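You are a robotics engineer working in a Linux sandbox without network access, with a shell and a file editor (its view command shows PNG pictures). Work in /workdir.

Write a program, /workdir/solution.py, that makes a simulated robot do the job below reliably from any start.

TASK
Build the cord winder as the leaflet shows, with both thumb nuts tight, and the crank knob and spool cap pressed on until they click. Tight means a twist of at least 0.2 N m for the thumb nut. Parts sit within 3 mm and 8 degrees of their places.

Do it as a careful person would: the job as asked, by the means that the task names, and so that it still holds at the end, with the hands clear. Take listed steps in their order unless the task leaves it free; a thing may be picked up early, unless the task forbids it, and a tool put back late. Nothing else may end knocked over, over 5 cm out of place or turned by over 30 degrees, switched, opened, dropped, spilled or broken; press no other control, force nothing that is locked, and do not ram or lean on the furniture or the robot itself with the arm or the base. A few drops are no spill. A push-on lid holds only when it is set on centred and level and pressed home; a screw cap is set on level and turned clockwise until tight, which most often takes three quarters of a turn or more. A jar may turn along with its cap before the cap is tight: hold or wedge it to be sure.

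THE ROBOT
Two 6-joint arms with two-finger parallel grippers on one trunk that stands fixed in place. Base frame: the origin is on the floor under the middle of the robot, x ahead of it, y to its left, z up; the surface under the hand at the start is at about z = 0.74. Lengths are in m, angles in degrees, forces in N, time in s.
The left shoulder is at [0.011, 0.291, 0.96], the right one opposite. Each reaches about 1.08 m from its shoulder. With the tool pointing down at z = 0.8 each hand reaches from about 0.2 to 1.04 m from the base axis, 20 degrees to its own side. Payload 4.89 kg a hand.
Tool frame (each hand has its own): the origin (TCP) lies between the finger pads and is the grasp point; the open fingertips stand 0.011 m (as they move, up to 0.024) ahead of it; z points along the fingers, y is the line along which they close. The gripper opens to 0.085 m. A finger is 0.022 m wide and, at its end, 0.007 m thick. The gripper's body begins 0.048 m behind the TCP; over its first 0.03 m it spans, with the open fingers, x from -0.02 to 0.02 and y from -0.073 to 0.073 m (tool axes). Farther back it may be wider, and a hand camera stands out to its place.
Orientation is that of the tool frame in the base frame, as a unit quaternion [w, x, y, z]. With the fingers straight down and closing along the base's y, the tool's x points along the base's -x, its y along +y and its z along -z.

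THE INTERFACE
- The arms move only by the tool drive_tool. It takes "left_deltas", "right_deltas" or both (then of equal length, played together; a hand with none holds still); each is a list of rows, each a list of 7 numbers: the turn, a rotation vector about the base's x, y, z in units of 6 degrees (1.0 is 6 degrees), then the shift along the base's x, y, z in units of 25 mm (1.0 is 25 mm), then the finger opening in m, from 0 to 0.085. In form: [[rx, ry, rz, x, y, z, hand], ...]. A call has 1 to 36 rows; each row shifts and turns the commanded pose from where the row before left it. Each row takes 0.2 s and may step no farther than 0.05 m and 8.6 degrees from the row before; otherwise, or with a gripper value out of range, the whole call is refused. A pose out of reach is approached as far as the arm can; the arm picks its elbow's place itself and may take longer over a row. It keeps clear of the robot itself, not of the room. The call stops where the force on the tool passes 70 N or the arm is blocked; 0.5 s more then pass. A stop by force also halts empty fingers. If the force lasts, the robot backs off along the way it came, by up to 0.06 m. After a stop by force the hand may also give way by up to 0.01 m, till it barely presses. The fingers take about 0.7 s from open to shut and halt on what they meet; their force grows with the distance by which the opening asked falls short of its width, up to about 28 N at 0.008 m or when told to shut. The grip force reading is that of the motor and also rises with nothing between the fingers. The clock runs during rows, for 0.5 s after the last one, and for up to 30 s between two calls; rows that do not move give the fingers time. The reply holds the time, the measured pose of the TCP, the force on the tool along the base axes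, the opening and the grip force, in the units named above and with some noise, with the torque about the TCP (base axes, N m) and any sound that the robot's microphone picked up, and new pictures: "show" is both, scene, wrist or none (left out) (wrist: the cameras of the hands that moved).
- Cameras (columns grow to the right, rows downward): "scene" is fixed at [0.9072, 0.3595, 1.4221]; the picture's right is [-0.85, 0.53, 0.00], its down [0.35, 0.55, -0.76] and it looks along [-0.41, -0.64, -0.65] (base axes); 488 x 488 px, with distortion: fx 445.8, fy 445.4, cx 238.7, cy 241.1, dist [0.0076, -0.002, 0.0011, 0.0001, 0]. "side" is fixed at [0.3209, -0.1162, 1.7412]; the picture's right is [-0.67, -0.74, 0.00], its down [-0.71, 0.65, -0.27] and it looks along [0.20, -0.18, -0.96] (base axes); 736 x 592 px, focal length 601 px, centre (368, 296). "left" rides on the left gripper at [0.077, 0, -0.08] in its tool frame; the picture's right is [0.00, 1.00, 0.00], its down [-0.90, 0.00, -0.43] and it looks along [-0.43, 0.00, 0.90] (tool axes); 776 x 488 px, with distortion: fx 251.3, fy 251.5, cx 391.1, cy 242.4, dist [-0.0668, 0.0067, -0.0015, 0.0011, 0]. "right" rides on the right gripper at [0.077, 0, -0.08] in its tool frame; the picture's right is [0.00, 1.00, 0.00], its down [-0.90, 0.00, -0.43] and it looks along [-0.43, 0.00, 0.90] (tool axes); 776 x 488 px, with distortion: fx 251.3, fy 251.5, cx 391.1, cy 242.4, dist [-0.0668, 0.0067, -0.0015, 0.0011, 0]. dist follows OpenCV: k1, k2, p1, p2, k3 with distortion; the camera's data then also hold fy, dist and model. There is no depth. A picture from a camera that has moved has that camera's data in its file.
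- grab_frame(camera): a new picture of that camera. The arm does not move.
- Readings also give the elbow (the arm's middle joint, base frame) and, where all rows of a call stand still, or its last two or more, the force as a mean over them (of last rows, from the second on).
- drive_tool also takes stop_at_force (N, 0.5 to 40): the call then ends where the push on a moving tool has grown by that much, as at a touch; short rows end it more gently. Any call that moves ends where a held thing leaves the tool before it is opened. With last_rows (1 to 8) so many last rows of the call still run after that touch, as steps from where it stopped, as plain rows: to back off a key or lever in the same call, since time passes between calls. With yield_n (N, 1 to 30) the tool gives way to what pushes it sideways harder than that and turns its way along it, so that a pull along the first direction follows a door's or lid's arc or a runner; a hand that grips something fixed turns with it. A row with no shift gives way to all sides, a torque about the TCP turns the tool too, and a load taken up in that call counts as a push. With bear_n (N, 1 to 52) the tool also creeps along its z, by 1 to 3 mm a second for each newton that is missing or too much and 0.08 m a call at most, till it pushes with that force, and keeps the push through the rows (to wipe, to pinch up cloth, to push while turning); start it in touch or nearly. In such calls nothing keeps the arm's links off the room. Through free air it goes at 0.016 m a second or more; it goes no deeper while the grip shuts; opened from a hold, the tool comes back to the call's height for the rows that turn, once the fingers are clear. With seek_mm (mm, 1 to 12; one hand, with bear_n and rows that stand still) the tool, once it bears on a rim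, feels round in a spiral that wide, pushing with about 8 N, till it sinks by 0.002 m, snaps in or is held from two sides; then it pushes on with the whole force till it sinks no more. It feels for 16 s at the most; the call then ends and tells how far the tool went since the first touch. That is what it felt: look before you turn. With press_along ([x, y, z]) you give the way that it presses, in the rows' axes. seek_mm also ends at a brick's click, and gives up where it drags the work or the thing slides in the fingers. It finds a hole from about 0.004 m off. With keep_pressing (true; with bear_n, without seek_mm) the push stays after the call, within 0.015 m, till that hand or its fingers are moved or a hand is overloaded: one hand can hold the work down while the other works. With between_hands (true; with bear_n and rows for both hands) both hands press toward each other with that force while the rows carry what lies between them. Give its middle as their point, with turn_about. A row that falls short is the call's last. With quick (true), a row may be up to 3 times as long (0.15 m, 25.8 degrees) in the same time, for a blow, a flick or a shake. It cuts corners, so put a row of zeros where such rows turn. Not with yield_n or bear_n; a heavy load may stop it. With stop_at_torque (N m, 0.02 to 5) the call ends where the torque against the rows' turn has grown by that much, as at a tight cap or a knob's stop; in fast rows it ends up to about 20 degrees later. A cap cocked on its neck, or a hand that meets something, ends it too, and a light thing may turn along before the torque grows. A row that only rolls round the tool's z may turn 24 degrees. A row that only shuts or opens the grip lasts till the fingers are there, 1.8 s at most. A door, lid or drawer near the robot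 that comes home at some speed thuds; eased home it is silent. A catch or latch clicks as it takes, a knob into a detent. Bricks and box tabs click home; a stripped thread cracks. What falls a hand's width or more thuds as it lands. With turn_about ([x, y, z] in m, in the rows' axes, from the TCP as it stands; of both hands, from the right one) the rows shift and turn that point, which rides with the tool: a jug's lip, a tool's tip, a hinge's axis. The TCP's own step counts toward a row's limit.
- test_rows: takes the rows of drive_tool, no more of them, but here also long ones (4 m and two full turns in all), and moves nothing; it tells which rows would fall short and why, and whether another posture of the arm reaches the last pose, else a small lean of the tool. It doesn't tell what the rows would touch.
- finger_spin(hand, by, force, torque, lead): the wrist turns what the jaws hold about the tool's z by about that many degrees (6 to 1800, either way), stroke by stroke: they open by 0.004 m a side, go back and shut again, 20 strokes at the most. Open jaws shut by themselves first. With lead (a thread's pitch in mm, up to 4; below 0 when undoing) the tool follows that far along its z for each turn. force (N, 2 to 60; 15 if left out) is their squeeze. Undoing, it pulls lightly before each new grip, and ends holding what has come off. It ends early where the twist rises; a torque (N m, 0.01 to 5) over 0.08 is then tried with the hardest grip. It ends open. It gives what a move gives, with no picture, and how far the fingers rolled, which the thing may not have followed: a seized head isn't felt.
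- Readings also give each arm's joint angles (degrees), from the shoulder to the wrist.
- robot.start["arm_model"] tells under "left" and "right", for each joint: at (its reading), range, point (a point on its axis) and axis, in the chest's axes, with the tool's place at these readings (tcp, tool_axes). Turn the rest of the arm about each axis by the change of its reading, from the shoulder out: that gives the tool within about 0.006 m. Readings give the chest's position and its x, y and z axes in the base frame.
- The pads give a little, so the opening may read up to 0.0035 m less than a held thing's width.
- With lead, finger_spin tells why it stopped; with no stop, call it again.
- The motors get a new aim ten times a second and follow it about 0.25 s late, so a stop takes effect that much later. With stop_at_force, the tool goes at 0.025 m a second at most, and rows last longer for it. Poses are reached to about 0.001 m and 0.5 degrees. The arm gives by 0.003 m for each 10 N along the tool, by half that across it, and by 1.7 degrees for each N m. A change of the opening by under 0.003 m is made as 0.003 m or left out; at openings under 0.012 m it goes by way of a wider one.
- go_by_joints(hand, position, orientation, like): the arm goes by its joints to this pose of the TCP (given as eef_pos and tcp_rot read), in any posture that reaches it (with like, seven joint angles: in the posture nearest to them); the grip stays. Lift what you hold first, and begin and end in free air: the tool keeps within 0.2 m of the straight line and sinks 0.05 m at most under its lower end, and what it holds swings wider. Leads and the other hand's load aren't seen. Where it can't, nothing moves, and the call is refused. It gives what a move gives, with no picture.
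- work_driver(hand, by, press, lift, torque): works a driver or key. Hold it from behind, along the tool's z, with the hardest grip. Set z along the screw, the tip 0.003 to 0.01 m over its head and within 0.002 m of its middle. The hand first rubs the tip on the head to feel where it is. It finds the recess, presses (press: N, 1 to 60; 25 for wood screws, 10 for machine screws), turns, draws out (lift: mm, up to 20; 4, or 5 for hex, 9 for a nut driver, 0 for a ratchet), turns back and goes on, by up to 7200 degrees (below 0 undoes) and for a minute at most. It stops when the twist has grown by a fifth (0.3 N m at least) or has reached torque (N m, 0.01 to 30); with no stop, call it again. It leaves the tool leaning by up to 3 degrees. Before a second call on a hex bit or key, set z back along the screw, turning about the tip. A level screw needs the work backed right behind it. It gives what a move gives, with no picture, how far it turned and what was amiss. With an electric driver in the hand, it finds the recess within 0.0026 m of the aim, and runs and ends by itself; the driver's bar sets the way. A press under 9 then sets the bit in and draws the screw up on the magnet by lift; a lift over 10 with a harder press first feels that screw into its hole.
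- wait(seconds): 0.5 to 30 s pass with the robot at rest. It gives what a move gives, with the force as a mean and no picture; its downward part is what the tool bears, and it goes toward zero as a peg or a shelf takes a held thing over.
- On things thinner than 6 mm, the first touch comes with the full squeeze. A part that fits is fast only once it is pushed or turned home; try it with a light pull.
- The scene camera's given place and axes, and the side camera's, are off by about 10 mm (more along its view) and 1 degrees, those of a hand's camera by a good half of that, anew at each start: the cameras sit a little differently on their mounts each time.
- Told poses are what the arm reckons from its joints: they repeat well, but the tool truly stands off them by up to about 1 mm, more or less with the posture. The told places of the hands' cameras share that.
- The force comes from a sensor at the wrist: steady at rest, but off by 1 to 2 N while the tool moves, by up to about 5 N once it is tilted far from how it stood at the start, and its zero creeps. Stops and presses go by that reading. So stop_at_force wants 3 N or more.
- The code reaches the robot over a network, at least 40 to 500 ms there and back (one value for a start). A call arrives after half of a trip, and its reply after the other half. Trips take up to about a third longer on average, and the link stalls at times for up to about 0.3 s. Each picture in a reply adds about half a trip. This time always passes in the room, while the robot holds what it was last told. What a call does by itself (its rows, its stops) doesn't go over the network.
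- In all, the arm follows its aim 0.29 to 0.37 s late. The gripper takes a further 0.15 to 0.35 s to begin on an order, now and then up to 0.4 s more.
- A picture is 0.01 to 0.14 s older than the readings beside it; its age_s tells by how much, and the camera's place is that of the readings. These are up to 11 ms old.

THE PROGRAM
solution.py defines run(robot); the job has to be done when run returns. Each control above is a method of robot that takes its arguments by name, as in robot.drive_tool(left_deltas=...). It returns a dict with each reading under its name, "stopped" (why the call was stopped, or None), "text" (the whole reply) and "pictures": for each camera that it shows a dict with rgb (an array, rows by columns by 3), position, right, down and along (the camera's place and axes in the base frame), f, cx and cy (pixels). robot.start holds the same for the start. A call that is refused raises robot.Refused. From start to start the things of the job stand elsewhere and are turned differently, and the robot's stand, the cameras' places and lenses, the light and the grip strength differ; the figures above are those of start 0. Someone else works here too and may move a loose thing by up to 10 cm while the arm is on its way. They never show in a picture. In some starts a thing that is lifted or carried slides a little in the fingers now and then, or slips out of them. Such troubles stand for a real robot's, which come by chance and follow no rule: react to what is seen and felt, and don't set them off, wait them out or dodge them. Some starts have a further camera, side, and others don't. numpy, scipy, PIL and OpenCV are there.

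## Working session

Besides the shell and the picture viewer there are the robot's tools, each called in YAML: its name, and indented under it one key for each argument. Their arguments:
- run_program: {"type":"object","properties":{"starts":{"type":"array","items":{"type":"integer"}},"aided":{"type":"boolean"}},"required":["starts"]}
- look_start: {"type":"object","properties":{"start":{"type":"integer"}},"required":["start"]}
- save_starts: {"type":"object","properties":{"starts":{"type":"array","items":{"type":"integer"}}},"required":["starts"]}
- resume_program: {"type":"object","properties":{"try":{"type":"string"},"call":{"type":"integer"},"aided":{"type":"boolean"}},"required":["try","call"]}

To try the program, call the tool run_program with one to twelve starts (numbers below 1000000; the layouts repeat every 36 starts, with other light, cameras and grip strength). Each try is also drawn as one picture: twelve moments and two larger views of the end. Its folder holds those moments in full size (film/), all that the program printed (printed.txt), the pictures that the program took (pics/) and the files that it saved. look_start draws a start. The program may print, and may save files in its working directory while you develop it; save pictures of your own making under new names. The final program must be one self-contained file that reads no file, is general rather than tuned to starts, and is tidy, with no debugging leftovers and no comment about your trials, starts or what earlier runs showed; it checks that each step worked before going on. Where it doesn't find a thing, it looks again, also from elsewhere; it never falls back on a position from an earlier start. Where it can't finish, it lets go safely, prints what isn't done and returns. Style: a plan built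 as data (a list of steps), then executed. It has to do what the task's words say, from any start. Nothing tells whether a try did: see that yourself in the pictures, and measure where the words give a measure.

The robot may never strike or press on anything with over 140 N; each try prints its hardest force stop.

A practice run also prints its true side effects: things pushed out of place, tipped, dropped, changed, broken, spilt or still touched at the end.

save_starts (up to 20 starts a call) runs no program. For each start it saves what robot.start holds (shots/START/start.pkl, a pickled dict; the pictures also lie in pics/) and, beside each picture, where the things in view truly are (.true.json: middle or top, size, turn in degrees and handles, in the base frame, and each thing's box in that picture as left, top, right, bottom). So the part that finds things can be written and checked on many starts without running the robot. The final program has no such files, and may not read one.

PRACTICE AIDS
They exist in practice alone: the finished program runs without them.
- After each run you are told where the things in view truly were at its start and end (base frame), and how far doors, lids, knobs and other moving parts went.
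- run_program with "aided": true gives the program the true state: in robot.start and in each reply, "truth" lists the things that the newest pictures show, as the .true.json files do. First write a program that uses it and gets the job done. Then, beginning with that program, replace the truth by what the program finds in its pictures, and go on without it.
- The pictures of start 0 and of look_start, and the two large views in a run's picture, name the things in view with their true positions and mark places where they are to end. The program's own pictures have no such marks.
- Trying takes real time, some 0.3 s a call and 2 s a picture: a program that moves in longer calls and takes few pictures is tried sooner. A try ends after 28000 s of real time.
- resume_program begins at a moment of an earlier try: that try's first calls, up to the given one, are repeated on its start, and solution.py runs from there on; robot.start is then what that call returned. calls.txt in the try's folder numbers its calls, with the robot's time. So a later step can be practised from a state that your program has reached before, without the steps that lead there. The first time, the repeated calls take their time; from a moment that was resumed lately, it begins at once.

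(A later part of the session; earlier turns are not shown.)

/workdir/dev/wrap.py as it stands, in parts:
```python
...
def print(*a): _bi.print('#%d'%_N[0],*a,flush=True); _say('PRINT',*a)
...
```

View /workdir/runs/041_start163/film.png

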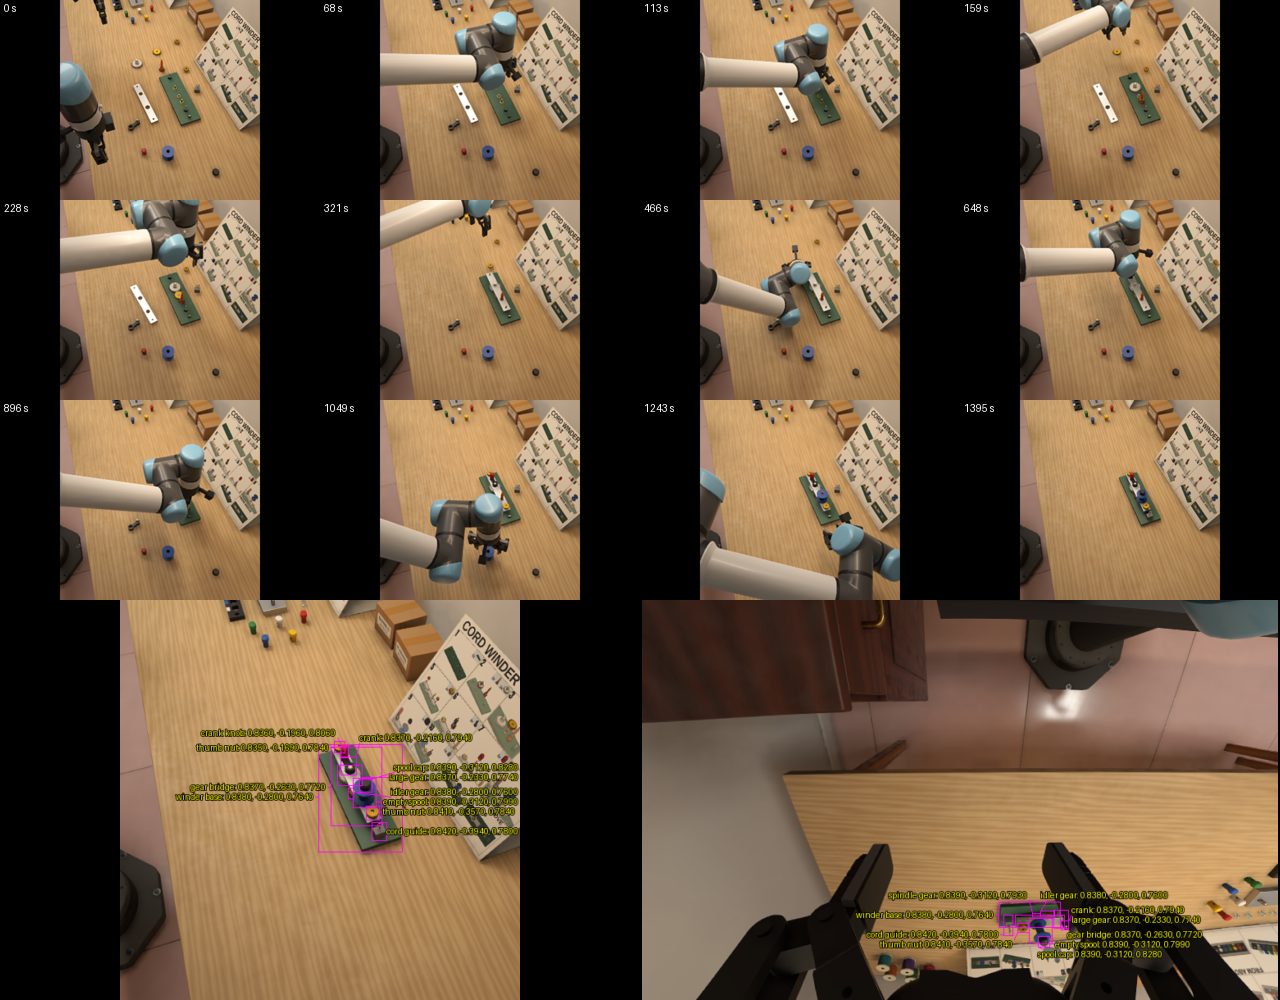

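```bash
cd /workdir && python - <<'EOF'
import numpy as np
# start: gear xy, turn; crank xy, turn; knob xy; spindle turn; spool turn
R={152:((.657,-.283),102,(.654,-.267),101,(.65,-.247),102,162),153:((.634,-.309),-44,(.637,-.293),78,(.641,-.273),-164,-164),
154:((.69,-.173),-91,(.69,-.156),88,(.691,-.136),-149,33),155:((.774,-.261),-109,(.78,-.244),71,(.786,-.225),71,-49),
156:((.696,-.179),153,(.694,-.162),96,(.692,-.142),95,92),157:((.748,-.155),-30,(.748,-.138),91,(.748,-.118),-25,-25),
158:((.732,-.315),47,(.749,-.318),-9,(.769,-.321),179,118),159:((.771,-.289),-90,(.771,-.272),90,(.771,-.252),-89,-27),
160:((.761,-.198),-89,(.761,-.181),90,(.761,-.16),-90,-90),161:((.773,-.38),103,(.777,-.396),-77,(.782,-.416),-77,-17),
162:((.801,-.153),32,(.801,-.136),91,(.801,-.116),-165,-165),163:((.837,-.233),-88,(.837,-.216),92,(.836,-.196),-88,92)}
for s,(g,gt,c,ct,k,st,pt) in R.items():
    u=np.array([np.cos(np.radians(ct)),np.sin(np.radians(ct))])
    print(s,'crank on gear %.1f mm %d deg'%(1e3*np.linalg.norm(np.array(g)+.017*u-c),(ct-gt+30)%60-30),
      '| knob on crank %.1f mm'%(1e3*np.linalg.norm(np.array(c)+.020*u-k)),'| spool on hex %d deg'%((pt-st+30)%60-30))
EOF
sed -n 1,520p solution.py
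```

```text
152 crank on gear 0.7 mm -1 deg | knob on crank 0.4 mm | spool on hex 0 deg
153 crank on gear 0.8 mm 2 deg | knob on crank 0.5 mm | spool on hex 0 deg
154 crank on gear 0.6 mm -1 deg | knob on crank 0.3 mm | spool on hex 2 deg
155 crank on gear 1.0 mm 0 deg | knob on crank 0.5 mm | spool on hex 0 deg
156 crank on gear 0.2 mm 3 deg | knob on crank 0.1 mm | spool on hex -3 deg
157 crank on gear 0.3 mm 1 deg | knob on crank 0.3 mm | spool on hex 0 deg
158 crank on gear 0.4 mm 4 deg | knob on crank 0.3 mm | spool on hex -1 deg
159 crank on gear 0.0 mm 0 deg | knob on crank 0.0 mm | spool on hex 2 deg
160 crank on gear 0.0 mm -1 deg | knob on crank 1.0 mm | spool on hex 0 deg
161 crank on gear 0.6 mm 0 deg | knob on crank 0.7 mm | spool on hex 0 deg
162 crank on gear 0.3 mm -1 deg | knob on crank 0.3 mm | spool on hex 0 deg
163 crank on gear 0.6 mm 0 deg | knob on crank 0.3 mm | spool on hex 0 deg
"""Builds the cord winder as its leaflet shows.

The hand cameras find each part by fitting a model of its edges to the pictures. PLAN, at the end of this file, lists
the leaflet's steps; each is checked by touch, sound or sight, and tried again after a setback.
"""
import contextlib
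import functools
import itertools
import re
from typing import NamedTuple

import cv2
import numpy as np
from scipy import ndimage
from scipy.spatial import ConvexHull
from scipy.spatial.transform import Rotation

MM = 0.001
TABLE = 0.74
UP = np.array([0.0, 0.0, 1.0])


def cheapest(options):
    """The option whose first entry, its cost, is the least."""
    return min(options, key=lambda option: option[0], default=(np.inf, None))


def likeliest(fits):
    """The fit whose first entry, its merit, is the greatest."""
    return max(fits, key=lambda entry: entry[0], default=(0, None))


# ---------------------------------------------------------------- poses

def pose(place=(0, 0, 0), yaw=0.0, axes=None):
    """A 4x4 pose from a place and either a turn about z (degrees) or a matrix of axes."""
    out = np.eye(4)
    out[:3, :3] = Rotation.from_euler("z", yaw, degrees=True).as_matrix() if axes is None else axes
    out[:3, 3] = place
    return out


def inverse(frame):
    return np.linalg.inv(frame)


def apply(frame, points):
    return np.asarray(points, float) @ frame[:3, :3].T + frame[:3, 3]


def nudged(frame, step):
    """The pose shifted by step[:3] and turned about its own origin by the rotation vector step[3:]."""
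    return pose(frame[:3, 3] + step[:3], axes=cv2.Rodrigues(np.asarray(step[3:], float))[0] @ frame[:3, :3])


def yaw_of(frame):
    return float(np.degrees(np.arctan2(frame[1, 0], frame[0, 0])))


def lean_of(frame):
    return float(np.degrees(np.arccos(np.clip(frame[2, 2], -1, 1))))


def wrap(angle, period=360.0):
    return (angle + period / 2) % period - period / 2


def heading(degrees):
    return np.array([np.cos(np.radians(degrees)), np.sin(np.radians(degrees)), 0.0])


def unit(vectors):
    return vectors / np.maximum(np.linalg.norm(vectors, axis=-1, keepdims=True), 1e-12)


def turn_between(start, end):
    """The rotation vector of the least turn that takes one direction into another."""
    axis = np.cross(start, end)
    return unit(axis) * np.arctan2(np.linalg.norm(axis), start @ end)


def raised(frame, height):
    return pose(height * UP) @ frame


# ---------------------------------------------------------------- shapes (drawn in mm)

def ring(radius, z, x=0.0, y=0.0, sides=36, phase=0.0):
    angles = np.radians(phase) + np.arange(sides) * 2 * np.pi / sides
    return np.c_[x + radius * np.cos(angles), y + radius * np.sin(angles), np.full(sides, float(z))]


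def lathe(profile, x=0.0, y=0.0, sides=36):
    """A convex turned solid, as its rings, from (radius, height) pairs."""
    return np.array([ring(radius, z, x, y, sides) for radius, z in profile])


def block(profile, x=0.0, y=0.0):
    """A convex solid of rectangular section from (length, width, height) triples."""
    corners = np.array([[1, -1], [1, 1], [-1, 1], [-1, -1]]) / 2
    return np.array([np.c_[corners * [length, width] + [x, y], np.full(4, float(z))]
                     for length, width, z in profile])


def teeth(count, root, tip, thick, height):
    """The pointed teeth of a gear, the first along x."""
    outline = np.array([[root - 0.5, -thick / 2], [tip, -0.25], [tip, 0.25], [root - 0.5, thick / 2]])
    tooth = np.array([np.c_[outline, np.full(4, float(z))] for z in (0, height)])
    return [apply(pose(yaw=360 * k / count), tooth) for k in range(count)]


OUTLINE, CREASES, GLINTS = range(3)


class Shape:
    """Convex solids, dull or shiny, and the rims of holes in them, with points sampled along all edges."""

    def __init__(self, solids, holes=(), spacing=1.5, shiny=()):
        self.solids = [np.asarray(solid) * MM for solid in [*solids, *shiny]]
        self.holes = [np.asarray(hole) * MM for hole in holes]
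        edges, planes = [], []
        for rings in self.solids:
            after = np.roll(rings, -1, axis=1)
            walls = unit(np.cross(after[:-1] - rings[:-1], rings[1:] - rings[:-1]))
            axis = unit(np.cross(rings[0, 1] - rings[0, 0], rings[0, 2] - rings[0, 1]))
            lid = np.tile(axis, (1, rings.shape[1], 1))
            faces = np.concatenate([-lid, walls, lid])
            glints, rounded = len(planes) >= len(solids), rings.shape[1] > 8
            edges.append((rings, after, faces[:-1], faces[1:], glints, glints))
            edges.append((rings[:-1], rings[1:], walls, np.roll(walls, 1, axis=1), glints or rounded, glints))
            normals = np.vstack([walls.reshape(-1, 3), -axis, axis])
            anchors = np.vstack([rings[:-1].reshape(-1, 3), rings[0, 0], rings[-1, 0]])
            planes.append(np.c_[normals, (normals * anchors).sum(1)])
        for rim in self.holes:
            facing = np.tile(unit(np.cross(rim[1] - rim[0], rim[2] - rim[1])), (len(rim), 1))
            edges.append((rim, np.roll(rim, -1, axis=0), facing, -facing, False, False))
        start, end, first, second = (np.vstack([edge[k].reshape(-1, 3) for edge in edges]) for k in range(4))
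        smooth, glints = (np.concatenate([np.full(edge[0].size // 3, edge[k]) for edge in edges]) for k in (4, 5))
        length = np.linalg.norm(end - start, axis=1)
        counts = np.maximum(1, np.round(length / (spacing * MM))).astype(int)
        owner = np.repeat(np.arange(len(counts)), counts)
        share = np.concatenate([(np.arange(count) + 0.5) / count for count in counts])
        self.points = start[owner] + share[:, None] * (end - start)[owner]
        self.tangents = unit(end - start)[owner]
        self.stretch = (length / counts)[owner]
        self.first, self.second, self.smooth, self.glints = first[owner], second[owner], smooth[owner], glints[owner]
        self.on_rim = owner >= len(counts) - sum(len(rim) for rim in self.holes)
        self.planes = np.vstack(planes).astype(np.float32)
        self.groups = np.cumsum([0] + [len(group) for group in planes[:-1]])
        self.corners = np.vstack([solid.reshape(-1, 3) for solid in self.solids])
        self.middle = (self.corners.min(0) + self.corners.max(0)) / 2
        self.radius = np.linalg.norm(self.corners - self.middle, axis=1).max()

    def skin(self):
        """Points about 3 mm apart on all faces."""
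        faces = []
        for rings in self.solids:
            lids = np.broadcast_to(rings.mean(1, keepdims=True), rings.shape)
            mesh = np.concatenate([lids[:1], rings, lids[-1:]])
            mesh = np.concatenate([mesh, mesh[:, :1]], axis=1)
            for band in (mesh[k:k + 2] for k in range(len(mesh) - 1)):
                splits = [np.ceil(np.linalg.norm(np.diff(band, axis=k), axis=2).max() / (3 * MM)) for k in (0, 1)]
                counts = np.multiply(splits, np.subtract(band.shape[:2], 1)) + 1
                faces.append(ndimage.zoom(band, (*counts / band.shape[:2], 1), order=1, mode="nearest").reshape(-1, 3))
        points = np.vstack(faces)
        return points[np.unique(np.round(points / (2 * MM)), axis=0, return_index=True)[1]]

    def bulk(self):
        """The corners of each solid that is neither a tooth nor a pin, and the centre of their mass."""
        solids = [solid.reshape(-1, 3) for solid in self.solids]
        solids = [solid for solid in solids if ConvexHull(solid).volume > (8 * MM) ** 3]
        volumes = [ConvexHull(solid).volume for solid in solids]
        return solids, np.average([solid.mean(0) for solid in solids], 0, volumes)

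    def rests(self):
        """The planes on which it lies at rest: outward normal and offset."""
        planes, centre = ConvexHull(self.corners).equations, self.bulk[1]
        feet = centre - (planes @ np.r_[centre, 1])[:, None] * planes[:, :3]
        return planes[(feet @ planes[:, :3].T + planes[:, 3]).max(1) < 0.01 * MM]

    def hides(self, points, eye, grown=-0.15 * MM):
        """Which points the solids hide from the eye; both are given in the shape's frame."""
        normals, offsets = self.planes[:, :3], self.planes[:, 3] + grown
        room = offsets - points.astype(np.float32) @ normals.T
        slope = (eye - points).astype(np.float32) @ normals.T
        reach = room / np.where(np.abs(slope) < 1e-9, 1e-9, slope)
        enters = np.maximum.reduceat(np.where(slope <= -1e-9, reach, 0), self.groups, axis=1)
        leaves = np.minimum.reduceat(np.where(slope > -1e-9, reach, 1), self.groups, axis=1)
        return (np.maximum(enters, 0) < np.minimum(leaves, 1)).any(1)

    def seen_from(self, eye, detail):
        """The indices of the edge points that show from the eye: outline and rims, then creases, then what is shiny."""
        first = ((eye - self.points) * self.first).sum(1) > 0
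        second = ((eye - self.points) * self.second).sum(1) > 0
        shown = np.where(self.on_rim, first, (first ^ second) | ((detail >= CREASES) & first & ~self.smooth))
        index = np.flatnonzero(shown & ((detail >= GLINTS) | ~self.glints))
        return index[~self.hides(self.points[index], eye)]

    def distance(self, points):
        """How far each point lies outside the solids, at the least."""
        beyond = points.astype(np.float32) @ self.planes[:, :3].T - self.planes[:, 3]
        return np.maximum.reduceat(beyond, self.groups, axis=1).min(1)


def hexagon(flats, z):
    return ring(flats / np.sqrt(3), z, sides=6)


def bore(rim, height=None):
    """The rims of a hole that goes up from the underside, and through if the part's height is given."""
    return [rim[::-1]] + ([] if height is None else [rim + height * UP])


def slab(outline, half_width):
    """A convex outline in the y-z plane, drawn out along x."""
    return np.array([np.c_[np.full(len(outline), x), outline] for x in (-half_width, half_width)])


GEAR_AXES = {"large gear": -47.0, "idler gear": -0.4, "spindle gear": 32.1}
STUDS = (-111.0, 77.0)
TAB = 115.0
CRANK_ARM = 36.0

SHAPES = {
    "base": Shape(
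        [block([(268.8, 89.2, 3), (268.8, 89.2, 13.5)]), block([(6, 12, 13.5), (6, 12, 28.5), (4, 10, 30)], TAB)]
        + [lathe([(8, 13.5), (8, 15.3)], x) for x in GEAR_AXES.values()]
        + [lathe([(3.9, 15.3), (3.9, top - 2), (2.5, top)], x, sides=24)
           for x, top in zip(GEAR_AXES.values(), (34.2, 26.6, 34.2))]
        + [lathe([(8.8, 13.5), (8.8, 27)], x) for x in STUDS]
        + [lathe([(3, 27), (3, 47.6), (1.8, 49.1)], x, sides=24) for x in STUDS], spacing=2),
    "large gear": Shape(
        [lathe([(23.7, 0), (23.7, 10.1)], sides=52), lathe([(8.8, 10.1), (8.8, 22.5)]),
         [hexagon(12, 22.5), hexagon(12, 33.3), hexagon(8.1, 36.5)]] + teeth(26, 23.7, 27.8, 2.2, 10.1),
        bore(ring(4.2, 0, sides=24)), 2),
    "idler gear": Shape(
        [lathe([(17.7, 0), (17.7, 10)], sides=40)] + teeth(20, 17.7, 21.8, 2.0, 10),
        bore(ring(4.2, 0, sides=24), 10), 2),
    "spindle gear": Shape(
        [lathe([(9.6, 0), (9.6, 10)]), lathe([(8, 10), (8, 22.5)]),
         [hexagon(10, 22.5), hexagon(10, 61.6), hexagon(6, 64.3)],
         lathe([(3, 64.3), (3, 74), (2, 75.5)], sides=24)] + teeth(12, 9.6, 13.8, 1.6, 10),
        bore(ring(4.2, 0, sides=24)), 2),
    "bridge": Shape(
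        [block([(215.9, 31.7, 0), (215.9, 31.7, 10)])],
        [rim for radius, x in ((3.5, -94), (9.7, -30), (8.7, 49.1), (3.5, 94))
         for rim in bore(ring(radius, 0, x), 10)], 2),
    "thumb nut": Shape(
        [lathe([(12.7, 4), (12.7, 14), (12.1, 15.1)]), lathe([(8, 0), (8, 4)])], bore(ring(3.1, 0, sides=24), 15.1)),
    "crank": Shape(
        [lathe([(11.9, 0), (11.9, 14.1)]), lathe([(8.9, 0), (8.9, 14.1)], CRANK_ARM),
         block([(22, 13.9, 1.4), (22, 13.9, 11.5)], 20),
         lathe([(3, 14.1), (3, 28.7), (1.8, 30.2)], CRANK_ARM, sides=24)],
        bore(hexagon(14.4, 0), 14.1)),
    "crank knob": Shape([lathe([(9.3, 0), (9.3, 24.1), (6.1, 28.2)])], bore(ring(3.2, 0, sides=24))),
    "spool": Shape(
        [lathe([(22.9, 0), (22.9, 3.1)], sides=48), lathe([(10.9, 3.1), (10.9, 37.1)]),
         lathe([(22.9, 37.1), (22.9, 40.2)], sides=48)], bore(hexagon(12.3, 0), 40.2)),
    "spool cap": Shape([lathe([(11.85, 0), (11.85, 11.8), (9.1, 15.1)])], bore(ring(3.2, 0, sides=24))),
    "cord guide": Shape(
        [block([(17.7, 23.7, 0), (17.7, 23.7, 22.6)])], bore(block([(7, 13, 0)])[0]), spacing=1,
        shiny=[lathe([(2, 22.6), (2, 37)], sides=8), slab(ring(7.8, 0, y=43.9, sides=12)[:, :2], 1.4)]),
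    "leaflet": Shape([slab([(-96, 0), (95, 0), (58, 265), (55, 265)], 210)], spacing=6),
}


def fingertip(opening):
    """How far the fingertips stand ahead of the tool's origin; they swing on an arc."""
    return 0.0238 - 0.057 + np.sqrt(0.057 ** 2 - (opening / 2 - 0.006) ** 2)


@functools.cache
def gripper(opening_mm):
    """The gripper with its camera, in the tool frame."""
    half, tip = opening_mm / 2, fingertip(opening_mm * MM) / MM
    finger = [([(half, tip - 37.5), (half + 7.5, tip - 37.5), (half + 7.5, tip), (half, tip)], 11),
              ([(half + 7.5, tip - 38), (half + 15, tip - 38), (half + 15, tip - 5), (half + 7.5, tip - 5)], 8),
              ([(1, -88), (max(half + 38, 73), tip - 101), (half + 38, tip - 46), (half + 15, tip - 38),
                (half + 1, tip - 38)], 17)]
    solids = [apply(pose(yaw=turn), slab(outline, width)) for outline, width in finger for turn in (0, 180)]
    solids += [block([(40, 90, -100), (40, 90, -80), (40, 50, -50)]), lathe([(42, -290), (42, -100)], sides=12),
               block([(28, 40, -127), (28, 40, -85)], -44), block([(40, 30, -122), (40, 30, -86)], 87)]
    return Shape(solids, spacing=6)


LOST, ROUGHLY, CLOSELY = range(3)


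class Thing:
    """Something on the table, in the hand or on the winder, its pose, and how well that is known."""

    def __init__(self, kind, frame, known=ROUGHLY):
        self.kind, self.frame, self.shape, self.known = kind, frame, SHAPES[kind], known

    @property
    def middle(self):
        return apply(self.frame, self.shape.middle)

    @property
    def centre(self):
        return apply(self.frame, self.shape.bulk[1])

    @property
    def foot(self):
        return apply(self.frame, self.shape.corners)[:, 2].min()

    def turned(self, turn):
        """Its like, turned about its centre by a rotation vector."""
        return Thing(self.kind, nudged(pose(self.centre), np.r_[0, 0, 0, turn]) @ pose(-self.centre) @ self.frame)

    def settled(self):
        """Its like, at rest on the table in the nearest pose in which it can rest."""
        downs = self.shape.rests[:, :3] @ self.frame[:3, :3].T
        like = self.turned(turn_between(downs[downs[:, 2].argmin()], -UP))
        return Thing(self.kind, raised(like.frame, TABLE - like.foot))

    def at_rest(self, tolerance=2 * MM):
        return np.linalg.norm(apply(self.frame - self.settled().frame, self.shape.corners), axis=1).max() < tolerance

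    def touches(self, other):
        return other.shape.distance(apply(inverse(other.frame) @ self.frame, self.shape.skin)).min() < 3 * MM

    def stands(self):
        """Whether it is known to stand upright on the table."""
        return self.known != LOST and lean_of(self.frame) < 0.5 and abs(self.frame[2, 3] - TABLE) < 0.5 * MM


# ---------------------------------------------------------------- pictures

CAMERA_IN_TOOL = pose((0.0765, 0, -0.0802), axes=np.array([[0, -0.9026, -0.4305], [1, 0, 0], [0, -0.4305, 0.9026]]))
MOUNT_SPREAD = np.r_[[6 * MM] * 3, [np.radians(0.7)] * 3]
BRIGHTNESS = 140  # every picture is levelled to this, whatever the light and the camera
WOOD = (4.85, 0.23, 0.35)
# The tone of each paint against the table (see View.tone), and how far it scatters.
PAINTS = {
    "wood": ((0, 0, 0), (0.35, 0.035, 0.055)),
    "green": ((-0.5, -0.45, -0.11), (0.35, 0.11, 0.07)),
    "white": ((0.2, -0.165, -0.27), (0.35, 0.05, 0.06)),
    "grey": ((-0.35, -0.13, -0.24), (0.27, 0.06, 0.08)),
    "black": ((-1.2, -0.07, -0.16), (0.3, 0.08, 0.15)),
    "yellow": ((-0.3, 0.06, 0.8), (0.45, 0.08, 0.3)),
    "orange": ((-0.7, 0.48, 0.55), (0.35, 0.1, 0.3)),
    "red": ((-0.8, 0.85, -0.02), (0.35, 0.18, 0.15)),
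    "blue": ((-0.55, -0.57, -0.85), (0.4, 0.16, 0.14)),
}


def spread(shift_mm=(0, 0, 0), turn_degrees=(0, 0, 0)):
    return np.r_[np.multiply(shift_mm, MM), np.radians(turn_degrees)]


ON_TABLE = spread((10, 10, 0), (0, 0, 15))
NEAR_BY = spread((2, 2, 0), (0, 0, 3))
ANYHOW = spread((6, 6, 6), (12, 12, 12))
NARROW, WIDE = (2, 1.5), (6, 4, 2.5, 1.5)


class Mount:
    """How a hand's camera sits off its told place, as a step in the camera's own frame."""

    def __init__(self):
        self.step = np.zeros(6)
        self.doubt = 8 * MM


class View:
    """A picture of a hand's camera, with the geometry to look things up in it."""

    def __init__(self, picture, mount, opening):
        image = cv2.GaussianBlur(picture["rgb"].astype(np.float32), (0, 0), 0.6)
        self.image = image * np.float32(BRIGHTNESS / max(np.percentile(image[::8, ::8].mean(2), 70), 20))
        self.matrix = np.array([[picture["f"], 0, picture["cx"]],
                                [0, picture.get("fy", picture["f"]), picture["cy"]], [0, 0, 1]])
        self.distortion = np.array(picture.get("dist", np.zeros(5)), float)
        left, _, right = np.linalg.svd(np.c_[picture["right"], picture["down"], picture["along"]])
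        self.told = pose(picture["position"], axes=left @ right)
        self.tool = self.told @ inverse(CAMERA_IN_TOOL)
        self.mount, self.gripper = mount, gripper(round(opening / MM))

    @property
    def camera(self):
        return self.told @ nudged(np.eye(4), self.mount.step)

    def project(self, points):
        """Pixels of points; what lies far outside the lens's field lands outside the picture."""
        local = apply(inverse(self.camera), points)
        x, y = (local[..., k] / np.maximum(local[..., 2], 1e-3) for k in (0, 1))
        k1, k2, p1, p2, k3 = self.distortion
        square = np.minimum(x * x + y * y, 5.0)
        radial = 1 + square * (k1 + square * (k2 + square * k3))
        x, y = np.clip(x, -3, 3), np.clip(y, -3, 3)
        bent = np.stack([x * radial + 2 * p1 * x * y + p2 * (square + 2 * x * x),
                         y * radial + 2 * p2 * x * y + p1 * (square + 2 * y * y)], axis=-1)
        return bent * np.diag(self.matrix)[:2] + self.matrix[:2, 2]

    def on_plane(self, pixels, height):
        """Where the rays through these pixels meet a level plane."""
        flat = cv2.undistortPointsIter(np.asarray(pixels, float).reshape(-1, 1, 2), self.matrix, self.distortion,
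                                       None, None, (cv2.TERM_CRITERIA_COUNT, 20, 0))[:, 0]
        camera = self.camera
        rays = np.c_[flat, np.ones(len(flat))] @ camera[:3, :3].T
        return camera[:3, 3] + rays * ((height - camera[2, 3]) / np.minimum(rays[:, 2:], -0.05))

    def shows(self, points, blockers=(), border=6):
        """Which points lie in the picture and behind neither the fingers nor the blockers."""
        pixels = self.project(points)
        shown = ((pixels > border) & (pixels < np.array(self.image.shape[1::-1]) - border)).all(1)
        eye = self.camera[:3, 3]
        covers = [(self.gripper, self.tool, self.mount.doubt)] + [(thing.shape, thing.frame, MM) for thing in blockers]
        for shape, frame, margin in covers:
            back = inverse(frame)
            local, local_eye = apply(back, points), apply(back, eye)
            aside = np.linalg.norm(np.cross(unit(local - local_eye), shape.middle - local_eye), axis=1)
            index = np.flatnonzero(shown & (aside < shape.radius + margin))
            if len(index):
                near_eye = local[index] + 0.8 * (local_eye - local[index])
                shown[index] = ~shape.hides(local[index], near_eye if shape is self.gripper else local_eye, margin)
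        return shown

    def tone(self):
        """Each pixel's brightness, red over green and green over blue, as logarithms and relative to the table."""
        tone = cv2.transform(np.log(self.image + 4), np.array([[1 / 3, 1 / 3, 1 / 3], [1, -1, 0], [0, 1, -1]]))
        some, table = tone[::6, ::6].reshape(-1, 3), np.array(WOOD)
        for window in (0.15, 0.1, 0.06):
            alike = (np.linalg.norm(some[:, 1:] - table[1:], axis=1) < window) & (some[:, 0] > table[0] - 0.6)
            table = np.median(some[alike], axis=0) if alike.sum() > 50 else table
        return tone - table.astype(np.float32)

    def painted(self, paint):
        """How likely each pixel shows this paint, and not the table or some other one."""
        own, table = (cv2.transform(cv2.transform(self.tone, np.c_[np.eye(3), np.negative(middle)]) ** 2,
                                    np.power([scatter], -2.0)) for middle, scatter in (PAINTS[paint], PAINTS["wood"]))
        rival = 10 if paint == "wood" else np.minimum(table + 3, 10)
        return 1 / (1 + np.exp(np.minimum((own - rival) / 2, 30)))

    def clear(self, blockers=()):
        """A mask of the pixels in which neither the fingers nor the blockers hide the table."""
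        height, width = self.image.shape[:2]
        pixels = np.stack(np.meshgrid(np.arange(3.5, width, 8), np.arange(3.5, height, 8)), axis=-1)
        shown = self.shows(self.on_plane(pixels, TABLE), blockers).reshape(pixels.shape[:2])
        return cv2.resize(shown.astype(np.float32), (width, height))

    def sample(self, pixels, layer=None, method=cv2.INTER_LINEAR):
        pixels = np.asarray(pixels, np.float32)
        return cv2.remap(self.image if layer is None else layer, pixels[..., 0], pixels[..., 1], method,
                         borderMode=cv2.BORDER_REPLICATE)


class Edges:
    """A thing's edges as one view should show them, matched with the nearest edges in the picture."""

    def __init__(self, view, thing, blockers=(), detail=CREASES):
        shape, frame = thing.shape, thing.frame
        index = shape.seen_from(apply(inverse(frame), view.camera[:3, 3]), detail)
        points = apply(frame, shape.points[index])
        shown = view.shows(points, [other for other in blockers if other is not thing])
        self.view, self.points, index = view, points[shown], index[shown]
        self.share = shown.sum() / max(len(shown), 1)
        self.pixels = view.project(self.points)
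        along = (view.project(self.points + 1e-4 * shape.tangents[index] @ frame[:3, :3].T) - self.pixels) / 1e-4
        self.length = np.linalg.norm(along, axis=1) * shape.stretch[index]
        self.along = unit(along)
        self.across = self.along[:, ::-1] * [1, -1]

    def match(self, reach):
        """Finds each point's gap (pixels) to an edge within reach, and how clear that edge is (0 to 1)."""
        steps = np.arange(-reach - 1, reach + 1.01, 0.25)
        lines = self.pixels[:, None] + steps[:, None] * self.across[:, None]
        profile = np.mean([self.view.sample(lines + shift * self.along[:, None], method=cv2.INTER_CUBIC)
                           for shift in (-0.8, 0, 0.8)], axis=0)
        slope = np.linalg.norm(profile[:, 4:] - profile[:, :-4], axis=2)
        before, here, after = slope[:, :-2], slope[:, 1:-1], slope[:, 2:]
        merit = (here >= np.maximum(before, after)) * here * np.exp(-0.5 * (steps[3:-3] / reach) ** 2)
        best = np.arange(len(merit)), merit.argmax(1)
        before, here, after = before[best], here[best], after[best]
        vertex = np.clip(0.5 * (before - after) / np.minimum(before - 2 * here + after, -1e-6), -1, 1)
        self.gap = steps[3:-3][best[1]] + 0.25 * vertex
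        self.clarity = (merit[best] > 0) * here ** 2 / (here ** 2 + 12.0 ** 2)
        return self

    def slopes(self, frame):
        """How the points move across their edges (pixels) with a small step of the thing in this frame."""
        pull = np.stack([((self.view.project(self.points + 1e-4 * axis) - self.pixels) * self.across).sum(1) / 1e-4
                         for axis in np.eye(3)], axis=1)
        return np.c_[pull @ frame[:3, :3], np.cross(self.points - frame[:3, 3], pull) @ frame[:3, :3]]


def matched(views, thing, reach, blockers, detail=None):
    """A thing's edges in each view. Creases lie close together, so unless told only a short reach matches them."""
    detail = detail if detail is not None else CREASES if reach < 3 else OUTLINE
    found = [Edges(view, thing, blockers, detail) for view in views]
    return [edges.match(reach) for edges in found if len(edges.points) >= 8]


def robust_step(slopes, matches, reach, offset, spreads):
    """The step that closes most gaps, drawn towards the starting guess, from which it stands off by offset."""
    gaps = np.concatenate([edges.gap for edges in matches])
    trust = np.concatenate([edges.clarity * np.minimum(edges.length, 3) for edges in matches])
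    scaled = slopes * spreads
    drawn = offset / np.where(spreads > 0, spreads, np.inf)
    step = np.zeros(len(spreads))
    for scale in np.geomspace(1.5, 0.4, 6) * reach:
        weights = trust / (1 + ((gaps - scaled @ step) / scale) ** 2) ** 2
        step = np.linalg.solve(scaled.T @ (scaled * weights[:, None]) + np.eye(len(step)),
                               scaled.T @ (weights * gaps) - drawn)
    return step * spreads


def fit(thing, views, blockers, spreads=ON_TABLE, reaches=NARROW, riders=()):
    """Moves a thing, together with its riders, onto their edges in the pictures."""
    starts, about, total = {each: each.frame for each in (thing, *riders)}, pose(thing.middle), np.zeros(6)
    for reach in reaches:
        matches = [edges for each in starts for edges in matched(views, each, reach, blockers)]
        if not matches:
            return
        moved = about @ pose(total[:3])
```

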